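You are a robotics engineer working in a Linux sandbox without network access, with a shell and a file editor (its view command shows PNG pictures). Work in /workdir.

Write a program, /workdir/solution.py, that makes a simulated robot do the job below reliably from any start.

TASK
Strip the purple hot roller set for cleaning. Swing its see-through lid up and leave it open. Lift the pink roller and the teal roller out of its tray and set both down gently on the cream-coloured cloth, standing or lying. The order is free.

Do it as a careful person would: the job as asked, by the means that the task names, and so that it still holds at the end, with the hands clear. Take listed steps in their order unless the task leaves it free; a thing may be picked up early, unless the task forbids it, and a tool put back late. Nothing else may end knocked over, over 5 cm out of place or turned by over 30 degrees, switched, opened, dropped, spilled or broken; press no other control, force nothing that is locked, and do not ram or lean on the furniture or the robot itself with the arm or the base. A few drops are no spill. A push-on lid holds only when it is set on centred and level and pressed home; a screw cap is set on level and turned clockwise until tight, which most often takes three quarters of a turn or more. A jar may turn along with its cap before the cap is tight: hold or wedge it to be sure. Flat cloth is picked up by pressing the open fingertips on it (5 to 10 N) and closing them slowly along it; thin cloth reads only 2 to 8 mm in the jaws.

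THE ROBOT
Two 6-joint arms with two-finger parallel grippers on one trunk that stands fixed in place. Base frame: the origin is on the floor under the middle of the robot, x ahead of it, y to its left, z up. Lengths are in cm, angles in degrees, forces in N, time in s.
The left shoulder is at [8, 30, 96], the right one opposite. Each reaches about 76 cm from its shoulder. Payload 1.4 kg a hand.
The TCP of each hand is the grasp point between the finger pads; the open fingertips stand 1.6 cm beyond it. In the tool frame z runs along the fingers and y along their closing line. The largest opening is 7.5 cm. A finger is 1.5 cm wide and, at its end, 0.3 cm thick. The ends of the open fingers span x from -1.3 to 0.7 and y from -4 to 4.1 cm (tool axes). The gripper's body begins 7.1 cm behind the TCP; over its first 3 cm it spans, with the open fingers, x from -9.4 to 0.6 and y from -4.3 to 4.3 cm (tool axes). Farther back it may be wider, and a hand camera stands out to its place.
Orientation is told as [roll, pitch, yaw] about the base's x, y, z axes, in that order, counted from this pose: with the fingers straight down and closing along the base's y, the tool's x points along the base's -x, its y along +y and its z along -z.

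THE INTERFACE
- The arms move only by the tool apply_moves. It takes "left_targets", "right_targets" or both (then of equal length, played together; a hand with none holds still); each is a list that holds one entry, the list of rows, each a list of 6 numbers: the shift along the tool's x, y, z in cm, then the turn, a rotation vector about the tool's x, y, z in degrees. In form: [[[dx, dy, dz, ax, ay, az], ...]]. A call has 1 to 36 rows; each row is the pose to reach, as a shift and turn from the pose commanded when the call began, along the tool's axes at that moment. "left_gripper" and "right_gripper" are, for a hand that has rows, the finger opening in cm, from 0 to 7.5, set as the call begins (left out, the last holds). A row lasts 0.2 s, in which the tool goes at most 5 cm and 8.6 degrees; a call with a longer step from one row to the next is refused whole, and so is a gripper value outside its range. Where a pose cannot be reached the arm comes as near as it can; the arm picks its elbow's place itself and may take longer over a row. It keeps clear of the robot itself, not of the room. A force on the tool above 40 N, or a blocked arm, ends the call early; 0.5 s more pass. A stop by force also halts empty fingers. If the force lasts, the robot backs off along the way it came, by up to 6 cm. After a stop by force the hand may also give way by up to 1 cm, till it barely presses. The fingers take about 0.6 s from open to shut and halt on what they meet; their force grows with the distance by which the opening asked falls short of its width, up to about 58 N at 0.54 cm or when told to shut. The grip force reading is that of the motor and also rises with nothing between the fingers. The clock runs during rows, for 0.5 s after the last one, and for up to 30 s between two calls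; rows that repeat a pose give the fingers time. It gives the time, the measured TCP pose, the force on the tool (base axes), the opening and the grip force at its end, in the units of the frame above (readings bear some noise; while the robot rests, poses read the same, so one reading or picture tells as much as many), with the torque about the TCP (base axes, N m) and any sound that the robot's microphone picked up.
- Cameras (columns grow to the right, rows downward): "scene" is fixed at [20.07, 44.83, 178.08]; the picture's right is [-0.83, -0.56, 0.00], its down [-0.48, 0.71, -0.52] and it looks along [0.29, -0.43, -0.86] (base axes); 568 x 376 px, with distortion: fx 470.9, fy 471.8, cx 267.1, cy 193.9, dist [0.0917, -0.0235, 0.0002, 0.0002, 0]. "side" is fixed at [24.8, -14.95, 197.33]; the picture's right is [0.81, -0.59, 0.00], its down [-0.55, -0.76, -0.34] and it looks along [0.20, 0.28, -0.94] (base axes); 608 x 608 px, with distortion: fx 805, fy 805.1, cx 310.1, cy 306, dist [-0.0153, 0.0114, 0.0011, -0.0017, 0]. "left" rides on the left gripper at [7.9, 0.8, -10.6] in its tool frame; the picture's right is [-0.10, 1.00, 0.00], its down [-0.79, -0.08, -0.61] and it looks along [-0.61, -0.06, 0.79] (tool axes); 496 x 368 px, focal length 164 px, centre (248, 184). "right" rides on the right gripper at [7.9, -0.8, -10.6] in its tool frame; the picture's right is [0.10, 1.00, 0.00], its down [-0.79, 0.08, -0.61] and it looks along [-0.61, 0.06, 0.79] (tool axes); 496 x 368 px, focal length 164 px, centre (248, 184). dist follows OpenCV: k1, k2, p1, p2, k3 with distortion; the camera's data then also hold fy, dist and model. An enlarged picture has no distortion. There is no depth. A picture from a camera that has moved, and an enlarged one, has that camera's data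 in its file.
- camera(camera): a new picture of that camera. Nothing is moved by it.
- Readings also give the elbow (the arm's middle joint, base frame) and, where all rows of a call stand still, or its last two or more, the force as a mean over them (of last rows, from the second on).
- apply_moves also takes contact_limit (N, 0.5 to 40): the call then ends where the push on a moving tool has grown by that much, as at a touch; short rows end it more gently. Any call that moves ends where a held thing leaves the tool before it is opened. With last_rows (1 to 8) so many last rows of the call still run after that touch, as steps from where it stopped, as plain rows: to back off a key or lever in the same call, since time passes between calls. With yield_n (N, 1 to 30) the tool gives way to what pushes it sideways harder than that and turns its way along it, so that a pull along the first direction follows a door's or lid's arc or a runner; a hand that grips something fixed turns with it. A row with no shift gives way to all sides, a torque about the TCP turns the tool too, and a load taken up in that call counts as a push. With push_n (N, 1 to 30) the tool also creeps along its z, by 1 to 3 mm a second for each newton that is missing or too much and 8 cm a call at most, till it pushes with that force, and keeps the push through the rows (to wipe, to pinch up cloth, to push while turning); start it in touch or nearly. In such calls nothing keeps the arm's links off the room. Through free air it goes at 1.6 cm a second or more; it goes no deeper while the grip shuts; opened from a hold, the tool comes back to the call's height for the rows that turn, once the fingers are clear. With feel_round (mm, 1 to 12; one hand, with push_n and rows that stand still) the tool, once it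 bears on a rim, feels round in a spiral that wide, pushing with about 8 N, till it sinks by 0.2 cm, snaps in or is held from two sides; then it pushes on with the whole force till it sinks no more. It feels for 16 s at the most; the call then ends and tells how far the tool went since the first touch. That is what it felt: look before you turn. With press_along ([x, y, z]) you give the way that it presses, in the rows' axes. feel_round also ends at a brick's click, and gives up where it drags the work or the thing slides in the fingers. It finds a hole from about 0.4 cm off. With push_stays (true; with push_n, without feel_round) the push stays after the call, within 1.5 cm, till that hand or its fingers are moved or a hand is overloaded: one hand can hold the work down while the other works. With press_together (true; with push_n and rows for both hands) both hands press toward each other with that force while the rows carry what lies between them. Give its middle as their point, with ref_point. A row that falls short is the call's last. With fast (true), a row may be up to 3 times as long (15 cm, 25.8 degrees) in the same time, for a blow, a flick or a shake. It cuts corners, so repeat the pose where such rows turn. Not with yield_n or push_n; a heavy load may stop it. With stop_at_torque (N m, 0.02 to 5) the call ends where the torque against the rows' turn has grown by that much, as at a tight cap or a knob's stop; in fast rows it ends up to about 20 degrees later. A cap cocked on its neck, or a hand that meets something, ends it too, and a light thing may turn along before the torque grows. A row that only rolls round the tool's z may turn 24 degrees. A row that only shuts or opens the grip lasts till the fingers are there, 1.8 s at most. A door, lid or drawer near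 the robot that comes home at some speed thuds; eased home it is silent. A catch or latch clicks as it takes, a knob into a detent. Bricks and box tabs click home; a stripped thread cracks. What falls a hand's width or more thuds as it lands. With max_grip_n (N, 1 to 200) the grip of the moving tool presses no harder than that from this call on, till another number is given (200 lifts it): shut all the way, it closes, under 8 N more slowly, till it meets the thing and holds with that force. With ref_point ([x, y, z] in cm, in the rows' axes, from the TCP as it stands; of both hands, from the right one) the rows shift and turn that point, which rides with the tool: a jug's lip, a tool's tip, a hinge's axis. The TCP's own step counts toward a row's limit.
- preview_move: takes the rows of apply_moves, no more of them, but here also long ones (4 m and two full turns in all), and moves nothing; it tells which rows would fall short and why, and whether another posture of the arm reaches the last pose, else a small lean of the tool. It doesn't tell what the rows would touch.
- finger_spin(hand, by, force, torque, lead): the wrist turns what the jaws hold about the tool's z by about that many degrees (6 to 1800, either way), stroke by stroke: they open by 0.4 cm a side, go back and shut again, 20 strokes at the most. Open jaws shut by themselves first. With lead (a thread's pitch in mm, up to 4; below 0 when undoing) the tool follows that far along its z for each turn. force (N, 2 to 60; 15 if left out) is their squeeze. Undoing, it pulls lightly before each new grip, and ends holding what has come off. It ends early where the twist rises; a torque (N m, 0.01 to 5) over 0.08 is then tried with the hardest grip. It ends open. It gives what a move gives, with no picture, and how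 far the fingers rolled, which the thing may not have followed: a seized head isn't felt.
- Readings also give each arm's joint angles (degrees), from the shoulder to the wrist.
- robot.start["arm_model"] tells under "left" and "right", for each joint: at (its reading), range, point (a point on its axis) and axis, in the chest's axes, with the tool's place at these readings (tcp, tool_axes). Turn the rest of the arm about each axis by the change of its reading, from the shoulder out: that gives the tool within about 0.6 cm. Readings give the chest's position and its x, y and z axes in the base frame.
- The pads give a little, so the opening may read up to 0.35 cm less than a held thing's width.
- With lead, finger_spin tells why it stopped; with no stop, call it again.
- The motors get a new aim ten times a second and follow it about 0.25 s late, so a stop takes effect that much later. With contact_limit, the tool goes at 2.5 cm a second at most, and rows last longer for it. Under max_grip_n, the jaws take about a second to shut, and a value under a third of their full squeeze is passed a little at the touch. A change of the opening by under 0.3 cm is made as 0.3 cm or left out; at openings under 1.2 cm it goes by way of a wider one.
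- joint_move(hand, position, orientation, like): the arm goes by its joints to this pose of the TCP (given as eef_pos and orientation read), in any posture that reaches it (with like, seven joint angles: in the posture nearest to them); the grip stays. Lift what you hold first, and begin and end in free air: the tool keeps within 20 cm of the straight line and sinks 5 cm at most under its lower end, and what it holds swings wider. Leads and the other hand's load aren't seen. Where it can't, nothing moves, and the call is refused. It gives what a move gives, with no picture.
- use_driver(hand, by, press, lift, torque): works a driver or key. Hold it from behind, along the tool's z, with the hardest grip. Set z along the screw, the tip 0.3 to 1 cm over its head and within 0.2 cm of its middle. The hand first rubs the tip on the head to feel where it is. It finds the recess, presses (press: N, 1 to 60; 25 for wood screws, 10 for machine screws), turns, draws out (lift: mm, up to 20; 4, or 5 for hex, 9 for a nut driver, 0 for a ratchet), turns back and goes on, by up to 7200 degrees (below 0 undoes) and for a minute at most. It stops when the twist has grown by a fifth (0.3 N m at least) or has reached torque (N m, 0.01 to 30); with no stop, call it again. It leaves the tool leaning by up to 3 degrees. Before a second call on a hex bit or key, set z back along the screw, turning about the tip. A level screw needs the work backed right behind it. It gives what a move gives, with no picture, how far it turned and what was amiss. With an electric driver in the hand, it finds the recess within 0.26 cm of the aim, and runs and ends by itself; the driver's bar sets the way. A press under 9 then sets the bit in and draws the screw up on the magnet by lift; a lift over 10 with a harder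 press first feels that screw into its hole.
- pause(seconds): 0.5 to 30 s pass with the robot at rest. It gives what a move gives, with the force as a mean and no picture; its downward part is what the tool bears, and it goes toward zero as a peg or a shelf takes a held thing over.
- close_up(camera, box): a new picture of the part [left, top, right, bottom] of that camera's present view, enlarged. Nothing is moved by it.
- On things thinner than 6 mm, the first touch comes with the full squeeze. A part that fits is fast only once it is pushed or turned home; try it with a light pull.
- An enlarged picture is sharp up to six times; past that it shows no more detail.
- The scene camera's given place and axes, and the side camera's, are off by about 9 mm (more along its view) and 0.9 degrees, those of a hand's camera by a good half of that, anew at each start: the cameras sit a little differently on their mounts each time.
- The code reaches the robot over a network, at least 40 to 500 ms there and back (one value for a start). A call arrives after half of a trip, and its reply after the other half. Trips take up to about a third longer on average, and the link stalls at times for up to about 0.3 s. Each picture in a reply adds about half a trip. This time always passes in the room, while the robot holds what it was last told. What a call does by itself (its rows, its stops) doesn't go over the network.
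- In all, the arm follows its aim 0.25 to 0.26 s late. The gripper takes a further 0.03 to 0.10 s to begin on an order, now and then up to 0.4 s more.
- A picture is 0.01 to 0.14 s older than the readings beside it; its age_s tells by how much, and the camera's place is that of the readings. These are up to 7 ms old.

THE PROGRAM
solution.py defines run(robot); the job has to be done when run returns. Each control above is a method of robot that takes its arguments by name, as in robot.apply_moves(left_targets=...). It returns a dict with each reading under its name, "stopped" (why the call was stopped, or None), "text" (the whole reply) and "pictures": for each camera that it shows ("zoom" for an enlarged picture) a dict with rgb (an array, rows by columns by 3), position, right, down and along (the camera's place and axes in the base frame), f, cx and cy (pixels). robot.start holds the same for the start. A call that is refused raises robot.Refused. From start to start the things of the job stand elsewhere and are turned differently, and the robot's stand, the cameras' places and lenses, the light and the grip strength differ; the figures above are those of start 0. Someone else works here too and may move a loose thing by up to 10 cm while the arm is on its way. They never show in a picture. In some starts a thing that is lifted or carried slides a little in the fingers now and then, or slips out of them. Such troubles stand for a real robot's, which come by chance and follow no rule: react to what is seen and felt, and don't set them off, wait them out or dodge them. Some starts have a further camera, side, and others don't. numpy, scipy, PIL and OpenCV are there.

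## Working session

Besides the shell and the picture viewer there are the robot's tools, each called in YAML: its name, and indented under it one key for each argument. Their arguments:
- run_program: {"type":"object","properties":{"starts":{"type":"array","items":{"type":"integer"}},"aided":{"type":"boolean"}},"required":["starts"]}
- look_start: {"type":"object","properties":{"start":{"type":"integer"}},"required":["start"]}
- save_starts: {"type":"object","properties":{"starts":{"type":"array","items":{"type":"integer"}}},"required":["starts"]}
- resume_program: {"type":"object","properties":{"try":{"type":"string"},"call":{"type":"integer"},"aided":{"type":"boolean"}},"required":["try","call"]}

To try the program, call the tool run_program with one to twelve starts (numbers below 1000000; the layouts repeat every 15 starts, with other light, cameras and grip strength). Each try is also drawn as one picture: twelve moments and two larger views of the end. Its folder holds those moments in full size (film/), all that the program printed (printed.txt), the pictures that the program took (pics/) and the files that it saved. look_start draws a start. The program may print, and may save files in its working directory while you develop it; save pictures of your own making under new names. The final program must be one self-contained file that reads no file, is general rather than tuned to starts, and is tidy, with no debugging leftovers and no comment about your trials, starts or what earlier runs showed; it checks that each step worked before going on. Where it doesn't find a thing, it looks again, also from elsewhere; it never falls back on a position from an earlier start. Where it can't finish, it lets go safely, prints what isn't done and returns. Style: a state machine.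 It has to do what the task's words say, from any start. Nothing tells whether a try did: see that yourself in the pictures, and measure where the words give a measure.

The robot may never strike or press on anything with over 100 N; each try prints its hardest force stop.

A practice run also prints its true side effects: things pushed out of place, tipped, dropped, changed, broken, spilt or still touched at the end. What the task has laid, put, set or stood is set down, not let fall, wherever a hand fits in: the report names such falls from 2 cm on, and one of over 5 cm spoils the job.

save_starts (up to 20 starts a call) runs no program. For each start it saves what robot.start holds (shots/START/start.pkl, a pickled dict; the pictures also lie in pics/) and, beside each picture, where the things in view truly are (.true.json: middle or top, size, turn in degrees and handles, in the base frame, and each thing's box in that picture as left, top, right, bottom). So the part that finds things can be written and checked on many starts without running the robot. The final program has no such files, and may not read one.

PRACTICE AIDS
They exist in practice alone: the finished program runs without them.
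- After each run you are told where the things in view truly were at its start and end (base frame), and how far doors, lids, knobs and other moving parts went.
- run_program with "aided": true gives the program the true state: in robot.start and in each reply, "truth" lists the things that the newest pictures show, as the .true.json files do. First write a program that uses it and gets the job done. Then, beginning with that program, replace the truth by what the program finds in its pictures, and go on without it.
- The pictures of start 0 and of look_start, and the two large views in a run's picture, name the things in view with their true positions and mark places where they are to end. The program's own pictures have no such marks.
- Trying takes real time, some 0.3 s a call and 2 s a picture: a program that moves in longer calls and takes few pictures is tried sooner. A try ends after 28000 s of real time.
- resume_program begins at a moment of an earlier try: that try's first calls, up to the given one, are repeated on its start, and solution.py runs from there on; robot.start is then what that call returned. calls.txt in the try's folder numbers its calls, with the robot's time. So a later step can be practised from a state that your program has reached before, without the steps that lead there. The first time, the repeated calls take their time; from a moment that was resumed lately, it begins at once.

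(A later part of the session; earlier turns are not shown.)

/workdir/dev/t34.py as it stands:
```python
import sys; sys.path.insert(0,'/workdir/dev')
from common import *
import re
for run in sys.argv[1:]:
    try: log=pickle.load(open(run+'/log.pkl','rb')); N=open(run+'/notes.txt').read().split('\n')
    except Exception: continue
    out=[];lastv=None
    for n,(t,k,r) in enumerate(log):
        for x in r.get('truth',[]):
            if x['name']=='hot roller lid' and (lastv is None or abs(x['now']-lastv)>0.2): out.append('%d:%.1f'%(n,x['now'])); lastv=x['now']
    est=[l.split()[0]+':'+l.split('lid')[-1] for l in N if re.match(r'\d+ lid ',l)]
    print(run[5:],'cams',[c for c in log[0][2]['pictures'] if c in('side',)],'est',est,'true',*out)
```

run_program:
  starts: [53,54,55,56,57,58,59,60,61,62,63,64]
  aided: true

```text
start 53: the program ran to its end; ended at 200 s after 90 calls; force stops 0; side effects: none; picture: runs/020_start53/film.png
truly, at the start (base frame, cm): hot roller lid middle [57.9, 6.0, 100.7], turned to -0.0 degrees (shut 0.0, open 95.0); hair roller middle [55.5, 8.1, 99.1], turned 152.0 degrees; cotton handkerchief middle [48.7, -22.7, 90.1], its own corners [[62.9, -36.5, 90.1], [62.7, -10.5, 90.2], [36.2, -10.0, 90.1], [36.4, -36.0, 90.5]], 100% lying open; hair roller middle [61.7, 2.9, 99.1], turned 83.0 degrees; blue washcloth middle [51.8, 35.1, 90.3], its own corners [[66.2, 25.2, 90.3], [62.1, 48.7, 90.3], [38.2, 44.8, 90.3], [42.4, 21.2, 90.4]], 100% lying open; spin dryer power switch middle [60.1, 49.5, 110.6], turned to -24.0 degrees (shut -24.0, open 24.0); hot roller set power switch middle [50.1, -0.5, 92.8], turned to -24.0 degrees (shut -24.0, open 24.0); hot roller set middle [58.0, 6.0, 94.2], turned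 -90.0 degrees; counter scale tare button middle [72.4, 21.5, 91.9], slid to -0.0 (shut 0.0, open 0.2)
truly, at the end (base frame, cm): hot roller lid middle [69.7, 6.0, 102.7], turned to 94.2 degrees (shut 0.0, open 95.0); hair roller middle [45.3, -24.5, 93.1], turned 114.0 degrees; cotton handkerchief middle [48.7, -22.7, 90.1], its own corners [[62.9, -36.5, 90.1], [62.7, -10.5, 90.2], [36.2, -10.0, 90.1], [36.4, -36.0, 90.5]], 100% lying open; hair roller middle [51.5, -17.8, 93.1], turned 49.0 degrees; blue washcloth middle [51.8, 35.1, 90.3], its own corners [[66.2, 25.2, 90.3], [62.1, 48.7, 90.3], [38.2, 44.8, 90.3], [42.4, 21.2, 90.4]], 100% lying open
truly, parts that move: hot roller lid turns from 0 (shut) to 95 (open) degrees: -0 at the start, -0 to 94.2 on the way, 94.2 at the end; spin dryer power switch turns from -24 (shut) to 24 (open) degrees: -24 at the start, -24 to -24 on the way, -24 at the end; hot roller set power switch turns from -24 (shut) to 24 (open) degrees: -24 at the start, -24 to -24 on the way, -24 at the end; counter scale tare button slides from 0 (shut) to 2 (open) mm: -0 at the start, -0 to -0 on the way, -0 at the end; folding counter side top drawer slides from 0 (shut) to 360 (open) mm: 0 at the start, 0 to 0 on the way, 0 at the end; steam iron heat dial turns from 0 (shut) to 270 (open) degrees: 0 at the start, 0 to 0 on the way, 0 at the end; folding counter side second drawer slides from 0 (shut) to 360 (open) mm: 0 at the start, 0 to 0 on the way, 0 at the end
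Done: the lid stands open and both rollers rest on the cloth.

start 54: the program ran to its end; ended at 149 s after 88 calls; force stops 0; side effects: none; picture: runs/020_start54/film.png
truly, at the start (base frame, cm): hot roller lid middle [57.9, 11.0, 100.7], turned to -0.0 degrees (shut 0.0, open 95.0); hair roller middle [54.9, 12.5, 99.1], turned 34.0 degrees; cotton handkerchief middle [48.7, -17.7, 90.1], its own corners [[62.9, -31.5, 90.1], [62.7, -5.5, 90.2], [36.2, -5.0, 90.1], [36.4, -31.0, 90.5]], 100% lying open; hair roller middle [61.1, 6.4, 99.1], turned 12.0 degrees; blue washcloth middle [51.8, 40.1, 90.3], its own corners [[66.2, 30.2, 90.3], [62.1, 53.7, 90.3], [38.2, 49.8, 90.3], [42.4, 26.2, 90.4]], 100% lying open; hot roller set power switch middle [50.1, 4.5, 92.8], turned to -24.0 degrees (shut -24.0, open 24.0); hot roller set middle [58.0, 11.0, 94.2], turned -90.0 degrees; spin dryer power switch middle [60.1, 54.5, 110.6], turned to -24.0 degrees (shut -24.0, open 24.0); counter scale tare button middle [72.4, 26.5, 91.9], slid to -0.0 (shut 0.0, open 0.2)
truly, at the end (base frame, cm): hot roller lid middle [69.3, 11.0, 103.0], turned to 90.8 degrees (shut 0.0, open 95.0); hair roller middle [47.5, -21.5, 93.1], turned 3.0 degrees; cotton handkerchief middle [48.7, -17.7, 90.1], its own corners [[62.8, -31.5, 90.1], [62.7, -5.5, 90.2], [36.2, -5.0, 90.1], [36.4, -31.0, 90.5]], 100% lying open; hair roller middle [45.9, -12.8, 93.1], turned -33.0 degrees; blue washcloth middle [51.8, 40.1, 90.3], its own corners [[66.2, 30.2, 90.3], [62.1, 53.7, 90.3], [38.2, 49.8, 90.3], [42.4, 26.2, 90.4]], 100% lying open; spin dryer power switch middle [60.1, 54.5, 110.6], turned to -24.0 degrees (shut -24.0, open 24.0); catch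 cup middle [45.0, 77.0, 94.3], turned 90.0 degrees
truly, parts that move: hot roller lid turns from 0 (shut) to 95 (open) degrees: -0 at the start, -0 to 92.6 on the way, 90.8 at the end; hot roller set power switch turns from -24 (shut) to 24 (open) degrees: -24 at the start, -24 to -24 on the way, -24 at the end; spin dryer power switch turns from -24 (shut) to 24 (open) degrees: -24 at the start, -24 to -24 on the way, -24 at the end; counter scale tare button slides from 0 (shut) to 2 (open) mm: -0 at the start, -0 to -0 on the way, -0 at the end; folding counter side top drawer slides from 0 (shut) to 360 (open) mm: 0 at the start, 0 to 0 on the way, 0 at the end; steam iron heat dial turns from 0 (shut) to 270 (open) degrees: 0 at the start, 0 to 0 on the way, 0 at the end; folding counter side second drawer slides from 0 (shut) to 360 (open) mm: 0 at the start, 0 to 0 on the way, 0 at the end
Done: the lid stands open and both rollers rest on the cloth.

start 55: the program ran to its end; ended at 183 s after 89 calls; force stops 0; side effects: none; picture: runs/020_start55/film.png
truly, at the start (base frame, cm): hot roller lid middle [62.9, 11.0, 100.7], turned to -0.0 degrees (shut 0.0, open 95.0); hair roller middle [61.0, 16.4, 99.1], turned 62.0 degrees; cotton handkerchief middle [53.7, -17.7, 90.1], its own corners [[67.9, -31.5, 90.1], [67.7, -5.5, 90.2], [41.2, -5.0, 90.1], [41.4, -31.0, 90.5]], 100% lying open; hair roller middle [60.6, 3.6, 99.1], turned 29.0 degrees; blue washcloth middle [56.8, 40.1, 90.3], its own corners [[71.2, 30.2, 90.3], [67.1, 53.7, 90.3], [43.2, 49.8, 90.3], [47.4, 26.2, 90.4]], 100% lying open; hot roller set power switch middle [55.1, 4.5, 92.8], turned to -24.0 degrees (shut -24.0, open 24.0); folding counter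 side top drawer middle [58.6, -10.8, 74.2], slid to 0.0 (shut 0.0, open 36.0); hot roller set middle [63.0, 11.0, 94.2], turned -90.0 degrees; folding counter cupboard right door middle [41.8, 35.9, 47.5], turned to 0.0 degrees (shut 0.0, open 105.0)
truly, at the end (base frame, cm): hot roller lid middle [73.9, 11.0, 103.2], turned to 87.4 degrees (shut 0.0, open 95.0); hair roller middle [50.3, -19.7, 93.1], turned 30.0 degrees; cotton handkerchief middle [53.7, -17.7, 90.1], its own corners [[67.9, -31.5, 90.1], [67.7, -5.5, 90.2], [41.2, -5.0, 90.1], [41.4, -31.0, 90.5]], 100% lying open; hair roller middle [56.0, -13.3, 93.1], turned 17.0 degrees; blue washcloth middle [56.8, 40.1, 90.3], its own corners [[71.2, 30.2, 90.3], [67.1, 53.7, 90.3], [43.2, 49.8, 90.3], [47.4, 26.2, 90.4]], 100% lying open; spin dryer power switch middle [65.1, 54.5, 110.6], turned to -24.0 degrees (shut -24.0, open 24.0); catch cup middle [50.0, 77.0, 94.3], turned 90.0 degrees
truly, parts that move: hot roller lid turns from 0 (shut) to 95 (open) degrees: -0 at the start, -0 to 88.9 on the way, 87.4 at the end; hot roller set power switch turns from -24 (shut) to 24 (open) degrees: -24 at the start, -24 to -24 on the way, -24 at the end; folding counter side top drawer slides from 0 (shut) to 360 (open) mm: 0 at the start, 0 to 0 on the way, 0 at the end; folding counter cupboard right door turns from 0 (shut) to 105 (open) degrees: 0 at the start, 0 to 0 on the way, 0 at the end; spin dryer power switch turns from -24 (shut) to 24 (open) degrees: -24 at the start, -24 to -24 on the way, -24 at the end; counter scale tare button slides from 0 (shut) to 2 (open) mm: -0 at the start, -0 to -0 on the way, -0 at the end; steam iron heat dial turns from 0 (shut) to 270 (open) degrees: 0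 at the start, 0 to 0 on the way, 0 at the end; folding counter side second drawer slides from 0 (shut) to 360 (open) mm: 0 at the start, 0 to 0 on the way, 0 at the end
Done: the lid stands open and both rollers rest on the cloth.

start 56: the program ran to its end; ended at 153 s after 79 calls; force stops 0; side effects: none; picture: runs/020_start56/film.png
truly, at the start (base frame, cm): hot roller lid middle [57.9, 11.0, 100.7], turned to -0.0 degrees (shut 0.0, open 95.0); hair roller middle [60.6, 13.4, 99.1], turned -176.0 degrees; cotton handkerchief middle [48.7, -17.7, 90.1], its own corners [[62.9, -31.5, 90.1], [62.7, -5.5, 90.2], [36.2, -5.0, 90.1], [36.4, -31.0, 90.5]], 100% lying open; hair roller middle [57.7, 8.1, 99.1], turned 171.0 degrees; blue washcloth middle [51.8, 40.1, 90.3], its own corners [[66.2, 30.2, 90.3], [62.1, 53.7, 90.3], [38.2, 49.8, 90.3], [42.4, 26.2, 90.4]], 100% lying open; hot roller set power switch middle [50.1, 4.5, 92.8], turned to -24.0 degrees (shut -24.0, open 24.0); hot roller set middle [58.0, 11.0, 94.2], turned -90.0 degrees; spin dryer power switch middle [60.1, 54.5, 110.6], turned to -24.0 degrees (shut -24.0, open 24.0); counter scale tare button middle [72.4, 26.5, 91.9], slid to -0.0 (shut 0.0, open 0.2)
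truly, at the end (base frame, cm): hot roller lid middle [69.0, 11.0, 103.2], turned to 88.5 degrees (shut 0.0, open 95.0); hair roller middle [48.1, -13.6, 93.1], turned 156.0 degrees; cotton handkerchief middle [48.7, -17.7, 90.1], its own corners [[62.8, -31.5, 90.1], [62.7, -5.5, 90.2], [36.2, -5.0, 90.1], [36.4, -31.0, 90.5]], 100% lying open; hair roller middle [45.2, -21.7, 93.1], turned 139.0 degrees; blue washcloth middle [51.8, 40.1, 90.3], its own corners [[66.2, 30.2, 90.3], [62.1, 53.7, 90.3], [38.2, 49.8, 90.3], [42.4, 26.2, 90.4]], 100% lying open; spin dryer power switch middle [60.1, 54.5, 110.6], turned to -24.0 degrees (shut -24.0, open 24.0)
truly, parts that move: hot roller lid turns from 0 (shut) to 95 (open) degrees: -0 at the start, -0 to 89.5 on the way, 88.5 at the end; hot roller set power switch turns from -24 (shut) to 24 (open) degrees: -24 at the start, -24 to -24 on the way, -24 at the end; spin dryer power switch turns from -24 (shut) to 24 (open) degrees: -24 at the start, -24 to -24 on the way, -24 at the end; counter scale tare button slides from 0 (shut) to 2 (open) mm: -0 at the start, -0 to -0 on the way, -0 at the end; folding counter side top drawer slides from 0 (shut) to 360 (open) mm: 0 at the start, 0 to 0 on the way, 0 at the end; steam iron heat dial turns from 0 (shut) to 270 (open) degrees: 0 at the start, 0 to 0 on the way, 0 at the end; folding counter side second drawer slides from 0 (shut) to 360 (open) mm: 0 at the start, 0 to 0 on the way, 0 at the end
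Done: the lid stands open and both rollers rest on the cloth.

start 57: the program ran to its end; ended at 205 s after 93 calls; force stops 0; side effects: none; picture: runs/020_start57/film.png
truly, at the start (base frame, cm): hot roller lid middle [62.9, 6.0, 100.7], turned to -0.0 degrees (shut 0.0, open 95.0); hair roller middle [65.3, 6.6, 99.1], turned 173.0 degrees; cotton handkerchief middle [53.7, -22.7, 90.1], its own corners [[67.9, -36.5, 90.1], [67.7, -10.5, 90.2], [41.2, -10.0, 90.1], [41.4, -36.0, 90.5]], 100% lying open; hair roller middle [59.2, 2.0, 99.1], turned 111.0 degrees; blue washcloth middle [56.8, 35.1, 90.3], its own corners [[71.2, 25.2, 90.3], [67.1, 48.7, 90.3], [43.2, 44.8, 90.3], [47.4, 21.2, 90.4]], 100% lying open; folding counter side top drawer middle [58.6, -15.8, 74.2], slid to 0.0 (shut 0.0, open 36.0); hot roller set power switch middle [55.1, -0.5, 92.8], turned to -24.0 degrees (shut -24.0, open 24.0); hot roller set middle [63.0, 6.0, 94.2], turned -90.0 degrees; folding counter cupboard right door middle [41.8, 30.9, 47.5], turned to 0.0 degrees (shut 0.0, open 105.0)
truly, at the end (base frame, cm): hot roller lid middle [74.1, 6.1, 103.1], turned to 89.0 degrees (shut 0.0, open 95.0); hair roller middle [51.1, -19.8, 93.1], turned 152.0 degrees; cotton handkerchief middle [53.7, -22.7, 90.1], its own corners [[67.8, -36.5, 90.1], [67.7, -10.5, 90.2], [41.2, -10.0, 90.1], [41.4, -36.0, 90.5]], 100% lying open; hair roller middle [50.9, -26.4, 93.1], turned 81.0 degrees; blue washcloth middle [56.8, 35.1, 90.3], its own corners [[71.2, 25.2, 90.3], [67.1, 48.7, 90.3], [43.2, 44.8, 90.3], [47.4, 21.2, 90.4]], 100% lying open; catch cup middle [50.0, 72.0, 94.3], turned 90.0 degrees; spin dryer power switch middle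 [65.1, 49.5, 110.6], turned to -24.0 degrees (shut -24.0, open 24.0)
truly, parts that move: hot roller lid turns from 0 (shut) to 95 (open) degrees: -0 at the start, -0 to 89.2 on the way, 89 at the end; folding counter side top drawer slides from 0 (shut) to 360 (open) mm: 0 at the start, 0 to 0 on the way, 0 at the end; hot roller set power switch turns from -24 (shut) to 24 (open) degrees: -24 at the start, -24 to -24 on the way, -24 at the end; folding counter cupboard right door turns from 0 (shut) to 105 (open) degrees: 0 at the start, 0 to 0 on the way, 0 at the end; spin dryer power switch turns from -24 (shut) to 24 (open) degrees: -24 at the start, -24 to -24 on the way, -24 at the end; steam iron heat dial turns from 0 (shut) to 270 (open) degrees: 0 at the start, 0 to 0 on the way, 0 at the end; folding counter side second drawer slides from 0 (shut) to 360 (open) mm: 0 at the start, 0 to 0 on the way, 0 at the end; counter scale tare button slides from 0 (shut) to 2 (open) mm: -0 at the start, -0 to -0 on the way, -0 at the end
Done: the lid stands open and both rollers rest on the cloth.

start 58: the program ran to its end; ended at 213 s after 96 calls; force stops 0; side effects: none; picture: runs/020_start58/film.png
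truly, at the start (base frame, cm): hot roller lid middle [57.9, 11.0, 100.7], turned to -0.0 degrees (shut 0.0, open 95.0); hair roller middle [57.0, 14.7, 99.1], turned -140.0 degrees; cotton handkerchief middle [48.7, -17.7, 90.1], its own corners [[62.9, -31.5, 90.1], [62.7, -5.5, 90.2], [36.2, -5.0, 90.1], [36.4, -31.0, 90.5]], 100% lying open; hair roller middle [60.1, 7.8, 99.1], turned -97.0 degrees; blue washcloth middle [51.8, 40.1, 90.3], its own corners [[66.2, 30.2, 90.3], [62.1, 53.7, 90.3], [38.2, 49.8, 90.3], [42.4, 26.2, 90.4]], 100% lying open; hot roller set power switch middle [50.1, 4.5, 92.8], turned to -24.0 degrees (shut -24.0, open 24.0); hot roller set middle [58.0, 11.0, 94.2], turned -90.0 degrees; spin dryer power switch middle [60.1, 54.5, 110.6], turned to -24.0 degrees (shut -24.0, open 24.0); counter scale tare button middle [72.4, 26.5, 91.9], slid to -0.0 (shut 0.0, open 0.2)
truly, at the end (base frame, cm): hot roller lid middle [69.8, 11.0, 102.6], turned to 95.0 degrees (shut 0.0, open 95.0); hair roller middle [45.2, -20.3, 93.1], turned -174.0 degrees; cotton handkerchief middle [48.7, -17.7, 90.1], its own corners [[62.8, -31.5, 90.1], [62.7, -5.5, 90.2], [36.2, -5.0, 90.1], [36.4, -31.0, 90.5]], 100% lying open; hair roller middle [49.6, -12.1, 93.1], turned -115.0 degrees; blue washcloth middle [51.8, 40.1, 90.3], its own corners [[66.2, 30.2, 90.3], [62.1, 53.7, 90.3], [38.2, 49.8, 90.3], [42.4, 26.2, 90.4]], 100% lying open; spin dryer power switch middle [60.1, 54.5, 110.6], turned to -24.0 degrees (shut -24.0, open 24.0); catch cup middle [45.0, 77.0, 94.3], turned 90.0 degrees
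truly, parts that move: hot roller lid turns from 0 (shut) to 95 (open) degrees: -0 at the start, -0 to 95 on the way, 95 at the end; hot roller set power switch turns from -24 (shut) to 24 (open) degrees: -24 at the start, -24 to -24 on the way, -24 at the end; spin dryer power switch turns from -24 (shut) to 24 (open) degrees: -24 at the start, -24 to -24 on the way, -24 at the end; counter scale tare button slides from 0 (shut) to 2 (open) mm: -0 at the start, -0 to -0 on the way, -0 at the end; folding counter side top drawer slides from 0 (shut) to 360 (open) mm: 0 at the start, 0 to 0 on the way, 0 at the end; steam iron heat dial turns from 0 (shut) to 270 (open) degrees: 0 at the start, 0 to 0 on the way, 0 at the end; folding counter side second drawer slides from 0 (shut) to 360 (open) mm: 0 at the start, 0 to 0 on the way, 0 at the end
OPEN_LID: the left arm stopped: stopped in row 9 (left hand): the held thing left the tool; the commanded pose is now the measured one
PICK: the teal roller is not where it was
Done: the lid stands open and both rollers rest on the cloth.

start 59: the program ran to its end; ended at 160 s after 89 calls; force stops 0; side effects: none; picture: runs/020_start59/film.png
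truly, at the start (base frame, cm): hot roller lid middle [57.9, 11.0, 100.7], turned to -0.0 degrees (shut 0.0, open 95.0); hair roller middle [56.8, 4.4, 99.1], turned -8.0 degrees; cotton handkerchief middle [48.7, -17.7, 90.1], its own corners [[62.9, -31.5, 90.1], [62.7, -5.5, 90.2], [36.2, -5.0, 90.1], [36.4, -31.0, 90.5]], 100% lying open; hair roller middle [58.6, 9.9, 99.1], turned -57.0 degrees; blue washcloth middle [51.8, 40.1, 90.3], its own corners [[66.2, 30.2, 90.3], [62.1, 53.7, 90.3], [38.2, 49.8, 90.3], [42.4, 26.2, 90.4]], 100% lying open; hot roller set power switch middle [50.1, 4.5, 92.8], turned to -24.0 degrees (shut -24.0, open 24.0); hot roller set middle [58.0, 11.0, 94.2], turned -90.0 degrees; spin dryer power switch middle [60.1, 54.5, 110.6], turned to -24.0 degrees (shut -24.0, open 24.0); counter scale tare button middle [72.4, 26.5, 91.9], slid to -0.0 (shut 0.0, open 0.2)
truly, at the end (base frame, cm): hot roller lid middle [69.2, 11.0, 103.0], turned to 89.9 degrees (shut 0.0, open 95.0); hair roller middle [51.5, -13.4, 93.1], turned -19.0 degrees; cotton handkerchief middle [48.7, -17.7, 90.1], its own corners [[62.8, -31.5, 90.1], [62.7, -5.5, 90.2], [36.2, -5.0, 90.1], [36.4, -31.0, 90.5]], 100% lying open; hair roller middle [45.1, -19.9, 93.1], turned -85.0 degrees; blue washcloth middle [51.8, 40.1, 90.3], its own corners [[66.2, 30.2, 90.3], [62.1, 53.7, 90.3], [38.2, 49.8, 90.3], [42.4, 26.2, 90.4]], 100% lying open; spin dryer power switch middle [60.1, 54.5, 110.6], turned to -24.0 degrees (shut -24.0, open 24.0); catch cup middle [45.0, 77.0, 94.3], turned 90.0 degrees
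truly, parts that move: hot roller lid turns from 0 (shut) to 95 (open) degrees: -0 at the start, -0 to 89.9 on the way, 89.9 at the end; hot roller set power switch turns from -24 (shut) to 24 (open) degrees: -24 at the start, -24 to -24 on the way, -24 at the end; spin dryer power switch turns from -24 (shut) to 24 (open) degrees: -24 at the start, -24 to -24 on the way, -24 at the end; counter scale tare button slides from 0 (shut) to 2 (open) mm: -0 at the start, -0 to -0 on the way, -0 at the end; folding counter side top drawer slides from 0 (shut) to 360 (open) mm: 0 at the start, 0 to 0 on the way, 0 at the end; steam iron heat dial turns from 0 (shut) to 270 (open) degrees: 0 at the start, 0 to 0 on the way, 0 at the end; folding counter side second drawer slides from 0 (shut) to 360 (open) mm: 0 at the start, 0 to 0 on the way, 0 at the end
Done: the lid stands open and both rollers rest on the cloth.

start 60: the program ran to its end; ended at 139 s after 80 calls; force stops 0; side effects: none; picture: runs/020_start60/film.png
truly, at the start (base frame, cm): hot roller lid middle [57.9, 11.0, 100.7], turned to -0.0 degrees (shut 0.0, open 95.0); hair roller middle [54.6, 10.5, 99.1], turned -91.0 degrees; cotton handkerchief middle [48.7, -17.7, 90.1], its own corners [[62.9, -31.5, 90.1], [62.7, -5.5, 90.2], [36.2, -5.0, 90.1], [36.4, -31.0, 90.5]], 100% lying open; hair roller middle [59.9, 7.1, 99.1], turned 47.0 degrees; blue washcloth middle [51.8, 40.1, 90.3], its own corners [[66.2, 30.2, 90.3], [62.1, 53.7, 90.3], [38.2, 49.8, 90.3], [42.4, 26.2, 90.4]], 100% lying open; hot roller set power switch middle [50.1, 4.5, 92.8], turned to -24.0 degrees (shut -24.0, open 24.0); hot roller set middle [58.0, 11.0, 94.2], turned -90.0 degrees;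 spin dryer power switch middle [60.1, 54.5, 110.6], turned to -24.0 degrees (shut -24.0, open 24.0); counter scale tare button middle [72.4, 26.5, 91.9], slid to -0.0 (shut 0.0, open 0.2)
truly, at the end (base frame, cm): hot roller lid middle [69.0, 11.0, 103.2], turned to 87.9 degrees (shut 0.0, open 95.0); hair roller middle [47.5, -15.0, 93.1], turned -142.0 degrees; cotton handkerchief middle [48.7, -17.7, 90.1], its own corners [[62.8, -31.5, 90.1], [62.7, -5.5, 90.2], [36.2, -5.0, 90.1], [36.4, -31.0, 90.5]], 100% lying open; hair roller middle [45.1, -22.7, 93.1], turned 18.0 degrees; blue washcloth middle [51.8, 40.1, 90.3], its own corners [[66.2, 30.2, 90.3], [62.1, 53.7, 90.3], [38.2, 49.8, 90.3], [42.4, 26.2, 90.4]], 100% lying open; spin dryer power switch middle [60.1, 54.5, 110.6], turned to -24.0 degrees (shut -24.0, open 24.0); catch cup middle [45.0, 77.0, 94.3], turned 90.0 degrees
truly, parts that move: hot roller lid turns from 0 (shut) to 95 (open) degrees: -0 at the start, -0 to 89.4 on the way, 87.9 at the end; hot roller set power switch turns from -24 (shut) to 24 (open) degrees: -24 at the start, -24 to -24 on the way, -24 at the end; spin dryer power switch turns from -24 (shut) to 24 (open) degrees: -24 at the start, -24 to -24 on the way, -24 at the end; counter scale tare button slides from 0 (shut) to 2 (open) mm: -0 at the start, -0 to -0 on the way, -0 at the end; folding counter side top drawer slides from 0 (shut) to 360 (open) mm: 0 at the start, 0 to 0 on the way, 0 at the end; steam iron heat dial turns from 0 (shut) to 270 (open) degrees: 0 at the start, 0 to 0 on the way, 0 at the end; folding counter side second drawer slides from 0 (shut) to 360 (open) mm: 0 at the start, 0 to 0 on the way, 0 at the end
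Done: the lid stands open and both rollers rest on the cloth.

start 61: the program ran to its end; ended at 182 s after 85 calls; force stops 0; side effects: none; picture: runs/020_start61/film.png
truly, at the start (base frame, cm): hot roller lid middle [57.9, 11.0, 100.7], turned to -0.0 degrees (shut 0.0, open 95.0); hair roller middle [57.7, 12.8, 99.1], turned -73.0 degrees; cotton handkerchief middle [48.7, -17.7, 90.1], its own corners [[62.9, -31.5, 90.1], [62.7, -5.5, 90.2], [36.2, -5.0, 90.1], [36.4, -31.0, 90.5]], 100% lying open; hair roller middle [59.1, 6.8, 99.1], turned -112.0 degrees; blue washcloth middle [51.8, 40.1, 90.3], its own corners [[66.2, 30.2, 90.3], [62.1, 53.7, 90.3], [38.2, 49.8, 90.3], [42.4, 26.2, 90.4]], 100% lying open; hot roller set power switch middle [50.1, 4.5, 92.8], turned to -24.0 degrees (shut -24.0, open 24.0); hot roller set middle [58.0, 11.0, 94.2], turned -90.0 degrees; spin dryer power switch middle [60.1, 54.5, 110.6], turned to -24.0 degrees (shut -24.0, open 24.0); counter scale tare button middle [72.4, 26.5, 91.9], slid to -0.0 (shut 0.0, open 0.2)
truly, at the end (base frame, cm): hot roller lid middle [69.7, 11.0, 102.7], turned to 94.4 degrees (shut 0.0, open 95.0); hair roller middle [48.3, -22.1, 93.1], turned -107.0 degrees; cotton handkerchief middle [48.7, -17.7, 90.1], its own corners [[62.8, -31.5, 90.1], [62.7, -5.5, 90.2], [36.2, -5.0, 90.1], [36.5, -31.0, 90.5]], 100% lying open; hair roller middle [45.7, -13.5, 93.1], turned -134.0 degrees; blue washcloth middle [51.8, 40.1, 90.3], its own corners [[66.2, 30.2, 90.3], [62.1, 53.7, 90.3], [38.2, 49.8, 90.3], [42.4, 26.2, 90.4]], 100% lying open; spin dryer power switch middle [60.1, 54.5, 110.6], turned to -24.0 degrees (shut -24.0, open 24.0)
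truly, parts that move: hot roller lid turns from 0 (shut) to 95 (open) degrees: -0 at the start, -0 to 94.4 on the way, 94.4 at the end; hot roller set power switch turns from -24 (shut) to 24 (open) degrees: -24 at the start, -24 to -24 on the way, -24 at the end; spin dryer power switch turns from -24 (shut) to 24 (open) degrees: -24 at the start, -24 to -24 on the way, -24 at the end; counter scale tare button slides from 0 (shut) to 2 (open) mm: -0 at the start, -0 to -0 on the way, -0 at the end; folding counter side top drawer slides from 0 (shut) to 360 (open) mm: 0 at the start, 0 to 0 on the way, 0 at the end; steam iron heat dial turns from 0 (shut) to 270 (open) degrees: 0 at the start, 0 to 0 on the way, 0 at the end; folding counter side second drawer slides from 0 (shut) to 360 (open) mm: 0 at the start, 0 to 0 on the way, 0 at the end
Done: the lid stands open and both rollers rest on the cloth.

start 62: the program ran to its end; ended at 171 s after 87 calls; force stops 0; side effects: none; picture: runs/020_start62/film.png
truly, at the start (base frame, cm): hot roller lid middle [57.9, 11.0, 100.7], turned to -0.0 degrees (shut 0.0, open 95.0); hair roller middle [60.4, 18.9, 99.1], turned 75.0 degrees; cotton handkerchief middle [48.7, -17.7, 90.1], its own corners [[62.9, -31.5, 90.1], [62.7, -5.5, 90.2], [36.2, -5.0, 90.1], [36.4, -31.0, 90.5]], 100% lying open; hair roller middle [55.2, 7.2, 99.1], turned 123.0 degrees; blue washcloth middle [51.8, 40.1, 90.3], its own corners [[66.2, 30.2, 90.3], [62.1, 53.7, 90.3], [38.2, 49.8, 90.3], [42.4, 26.2, 90.4]], 100% lying open; hot roller set power switch middle [50.1, 4.5, 92.8], turned to -24.0 degrees (shut -24.0, open 24.0); hot roller set middle [58.0, 11.0, 94.2], turned -90.0 degrees;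 spin dryer power switch middle [60.1, 54.5, 110.6], turned to -24.0 degrees (shut -24.0, open 24.0); counter scale tare button middle [72.4, 26.5, 91.9], slid to -0.0 (shut 0.0, open 0.2)
truly, at the end (base frame, cm): hot roller lid middle [69.2, 11.0, 103.0], turned to 90.0 degrees (shut 0.0, open 95.0); hair roller middle [48.3, -13.4, 93.1], turned 63.0 degrees; cotton handkerchief middle [48.7, -17.7, 90.1], its own corners [[62.8, -31.5, 90.1], [62.7, -5.5, 90.2], [36.2, -5.0, 90.1], [36.4, -31.0, 90.5]], 100% lying open; hair roller middle [47.7, -21.3, 93.1], turned 91.0 degrees; blue washcloth middle [51.8, 40.1, 90.3], its own corners [[66.2, 30.2, 90.3], [62.1, 53.7, 90.3], [38.2, 49.8, 90.3], [42.4, 26.2, 90.4]], 100% lying open; spin dryer power switch middle [60.1, 54.5, 110.6], turned to -24.0 degrees (shut -24.0, open 24.0); catch cup middle [45.0, 77.0, 94.3], turned 90.0 degrees
truly, parts that move: hot roller lid turns from 0 (shut) to 95 (open) degrees: -0 at the start, -0 to 90 on the way, 90 at the end; hot roller set power switch turns from -24 (shut) to 24 (open) degrees: -24 at the start, -24 to -24 on the way, -24 at the end; spin dryer power switch turns from -24 (shut) to 24 (open) degrees: -24 at the start, -24 to -24 on the way, -24 at the end; counter scale tare button slides from 0 (shut) to 2 (open) mm: -0 at the start, -0 to -0 on the way, -0 at the end; folding counter side top drawer slides from 0 (shut) to 360 (open) mm: 0 at the start, 0 to 0 on the way, 0 at the end; steam iron heat dial turns from 0 (shut) to 270 (open) degrees: 0 at the start, 0 to 0 on the way, 0 at the end; folding counter side second drawer slides from 0 (shut) to 360 (open) mm: 0 at the start, 0 to 0 on the way, 0 at the end
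Done: the lid stands open and both rollers rest on the cloth.

start 63: the program ran to its end; ended at 193 s after 86 calls; force stops 0; side effects: none; picture: runs/020_start63/film.png
truly, at the start (base frame, cm): hot roller lid middle [62.9, 11.0, 100.7], turned to -0.0 degrees (shut 0.0, open 95.0); hair roller middle [64.2, 15.1, 99.1], turned 84.0 degrees; cotton handkerchief middle [53.7, -17.7, 90.1], its own corners [[67.9, -31.5, 90.1], [67.7, -5.5, 90.2], [41.2, -5.0, 90.1], [41.4, -31.0, 90.5]], 100% lying open; hair roller middle [59.1, 17.4, 99.1], turned -152.0 degrees; blue washcloth middle [56.8, 40.1, 90.3], its own corners [[71.2, 30.2, 90.3], [67.1, 53.7, 90.3], [43.2, 49.8, 90.3], [47.4, 26.2, 90.4]], 100% lying open; hot roller set power switch middle [55.1, 4.5, 92.8], turned to -24.0 degrees (shut -24.0, open 24.0); folding counter side top drawer middle [58.6, -10.8, 74.2], slid to 0.0 (shut 0.0, open 36.0); hot roller set middle [63.0, 11.0, 94.2], turned -90.0 degrees; folding counter cupboard right door middle [41.8, 35.9, 47.5], turned to 0.0 degrees (shut 0.0, open 105.0)
truly, at the end (base frame, cm): hot roller lid middle [74.2, 11.0, 103.1], turned to 89.5 degrees (shut 0.0, open 95.0); hair roller middle [56.1, -14.3, 93.1], turned 58.0 degrees; cotton handkerchief middle [53.7, -17.7, 90.1], its own corners [[67.8, -31.5, 90.1], [67.7, -5.5, 90.2], [41.2, -5.0, 90.1], [41.4, -31.0, 90.5]], 100% lying open; hair roller middle [49.5, -20.2, 93.1], turned 168.0 degrees; blue washcloth middle [56.8, 40.1, 90.3], its own corners [[71.2, 30.2, 90.3], [67.1, 53.7, 90.3], [43.2, 49.8, 90.3], [47.4, 26.2, 90.4]], 100% lying open; spin dryer power switch middle [65.1, 54.5, 110.6], turned to -24.0 degrees (shut -24.0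, open 24.0); catch cup middle [50.0, 77.0, 94.3], turned 90.0 degrees
truly, parts that move: hot roller lid turns from 0 (shut) to 95 (open) degrees: -0 at the start, -0 to 89.6 on the way, 89.5 at the end; hot roller set power switch turns from -24 (shut) to 24 (open) degrees: -24 at the start, -24 to -24 on the way, -24 at the end; folding counter side top drawer slides from 0 (shut) to 360 (open) mm: 0 at the start, 0 to 0 on the way, 0 at the end; folding counter cupboard right door turns from 0 (shut) to 105 (open) degrees: 0 at the start, 0 to 0 on the way, 0 at the end; spin dryer power switch turns from -24 (shut) to 24 (open) degrees: -24 at the start, -24 to -24 on the way, -24 at the end; counter scale tare button slides from 0 (shut) to 2 (open) mm: -0 at the start, -0 to -0 on the way, -0 at the end; steam iron heat dial turns from 0 (shut) to 270 (open) degrees: 0 at the start, 0 to 0 on the way, 0 at the end; folding counter side second drawer slides from 0 (shut) to 360 (open) mm: 0 at the start, 0 to 0 on the way, 0 at the end
Done: the lid stands open and both rollers rest on the cloth.

start 64: the program ran to its end; ended at 188 s after 91 calls; force stops 0; side effects: none; picture: runs/020_start64/film.png
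truly, at the start (base frame, cm): hot roller lid middle [62.9, 6.0, 100.7], turned to -0.0 degrees (shut 0.0, open 95.0); hair roller middle [63.6, 13.0, 99.1], turned -1.0 degrees; cotton handkerchief middle [53.7, -22.7, 90.1], its own corners [[67.9, -36.5, 90.1], [67.7, -10.5, 90.2], [41.2, -10.0, 90.1], [41.4, -36.0, 90.5]], 100% lying open; hair roller middle [62.5, -1.2, 99.1], turned 92.0 degrees; blue washcloth middle [56.8, 35.1, 90.3], its own corners [[71.2, 25.2, 90.3], [67.1, 48.7, 90.3], [43.2, 44.8, 90.3], [47.4, 21.2, 90.4]], 100% lying open; folding counter side top drawer middle [58.6, -15.8, 74.2], slid to 0.0 (shut 0.0, open 36.0); hot roller set power switch middle [55.1, -0.5, 92.8], turned to -24.0 degrees (shut -24.0, open 24.0); hot roller set middle [63.0, 6.0, 94.2], turned -90.0 degrees; folding counter cupboard right door middle [41.8, 30.9, 47.5], turned to 0.0 degrees (shut 0.0, open 105.0)
truly, at the end (base frame, cm): hot roller lid middle [73.9, 6.0, 103.2], turned to 87.6 degrees (shut 0.0, open 95.0); hair roller middle [49.6, -19.7, 93.1], turned -24.0 degrees; cotton handkerchief middle [53.7, -22.7, 90.1], its own corners [[67.8, -36.5, 90.1], [67.7, -10.5, 90.2], [41.2, -10.0, 90.1], [41.4, -36.0, 90.5]], 100% lying open; hair roller middle [52.1, -25.8, 93.1], turned 67.0 degrees; blue washcloth middle [56.8, 35.1, 90.3], its own corners [[71.2, 25.2, 90.3], [67.1, 48.7, 90.3], [43.2, 44.8, 90.3], [47.4, 21.2, 90.4]], 100% lying open; catch cup middle [50.0, 72.0, 94.3], turned 90.0 degrees; spin dryer power switch middle [65.1, 49.5, 110.6], turned to -24.0 degrees (shut -24.0, open 24.0)
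truly, parts that move: hot roller lid turns from 0 (shut) to 95 (open) degrees: -0 at the start, -0 to 88.6 on the way, 87.6 at the end; folding counter side top drawer slides from 0 (shut) to 360 (open) mm: 0 at the start, 0 to 0 on the way, 0 at the end; hot roller set power switch turns from -24 (shut) to 24 (open) degrees: -24 at the start, -24 to -24 on the way, -24 at the end; folding counter cupboard right door turns from 0 (shut) to 105 (open) degrees: 0 at the start, 0 to 0 on the way, 0 at the end; spin dryer power switch turns from -24 (shut) to 24 (open) degrees: -24 at the start, -24 to -24 on the way, -24 at the end; counter scale tare button slides from 0 (shut) to 2 (open) mm: -0 at the start, -0 to -0 on the way, -0 at the end; steam iron heat dial turns from 0 (shut) to 270 (open) degrees: 0 at the start, 0 to 0 on the way, 0 at the end; folding counter side second drawer slides from 0 (shut) to 360 (open) mm: 0 at the start, 0 to 0 on the way, 0 at the end
Done: the lid stands open and both rollers rest on the cloth.
```

```bash
cd /workdir && ls && ls src dev && wc -l src/*.py solution.py && cat dev/build.py
```

```text
dev
pics
runs
shots
solution.py
src
start0
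dev:
build.py
calib.py
calibf.py
common.py
ed.py
fits.pkl
frames.pkl
lib0.py
m_a.png
m_b.png
m_c.png
mm.py
mont.py
replay.py
sights.py
src_bak_019
summ.py
t1.py
t10.py
t11.py
t12.py
t13.py
t14.py
t15.py
t16.py
t17.py
t18.py
t19.py
t2.py
t20.py
t21.py
t3.py
t30.py
t31.py
t32.py
t33.py
t34.py
t35.py
t36.py
t37.py
t38.py
t39.py
t4.py
t40.py
t41.py
t5.py
t6.py
t7.py
t8.py
t9.py
tail.py
v.png

src:
a_geom.py
b_view.py
c_case.py
d_arm.py
e_things.py
f_scene.py
g_job.py
   110 src/a_geom.py
   115 src/b_view.py
   170 src/c_case.py
   260 src/d_arm.py
   211 src/e_things.py
   204 src/f_scene.py
   350 src/g_job.py
  1504 solution.py
  2924 total
import glob,sys
s=''.join(open(f).read() for f in sorted(glob.glob('/workdir/src/*.py')))
if 'final' in sys.argv: s=''.join(l for l in s.splitlines(True) if '#DEV' not in l)
else: s+=open('/workdir/dev/tail.py').read().replace('@HACK@',','.join(sys.argv[1:]))
compile(s,'solution.py','exec'); open('/workdir/solution.py','w').write(s)
```

```bash
cd /workdir && python3 dev/t34.py runs/020* 2>&1 | tail -40
```

```text
020_start53 cams ['side'] est ['18:86.6'] true 0:-0.0 14:26.7 15:58.7 16:89.8 19:91.7 20:91.9 21:90.5 64:94.2
020_start54 cams ['side'] est ['19:86.8'] true 0:-0.0 15:26.8 16:61.0 17:89.2 20:92.6 22:90.7
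020_start55 cams ['side'] est ['19:89.6'] true 0:-0.0 15:26.0 16:63.2 17:88.8 21:87.4
020_start56 cams ['side'] est ['18:89.7'] true 0:-0.0 14:27.2 15:62.9 16:89.2 17:89.5 20:88.4
020_start57 cams ['side'] est ['22:89.3'] true 0:-0.0 18:22.5 19:62.9 20:89.1
020_start58 cams ['side'] est [] true 0:-0.0 14:28.4 15:61.4 16:95.0
020_start59 cams ['side'] est ['18:89.8'] true 0:-0.0 14:29.3 15:64.0 16:89.7 35:89.9
020_start60 cams ['side'] est ['19:88.3'] true 0:-0.0 15:27.7 16:60.1 17:89.3 21:87.9
020_start61 cams ['side'] est ['20:93.0'] true 0:-0.0 16:28.9 17:63.4 18:94.3
020_start62 cams ['side'] est ['18:89.4'] true 0:-0.0 14:26.2 15:59.5 16:89.6 20:89.8 60:90.0
020_start63 cams ['side'] est ['19:86.5'] true 0:-0.0 15:24.9 16:60.3 17:87.5 20:89.6
020_start64 cams ['side'] est ['20:84.7'] true 0:-0.0 16:21.1 17:61.0 18:85.4 20:86.4 21:88.6 23:87.5
```

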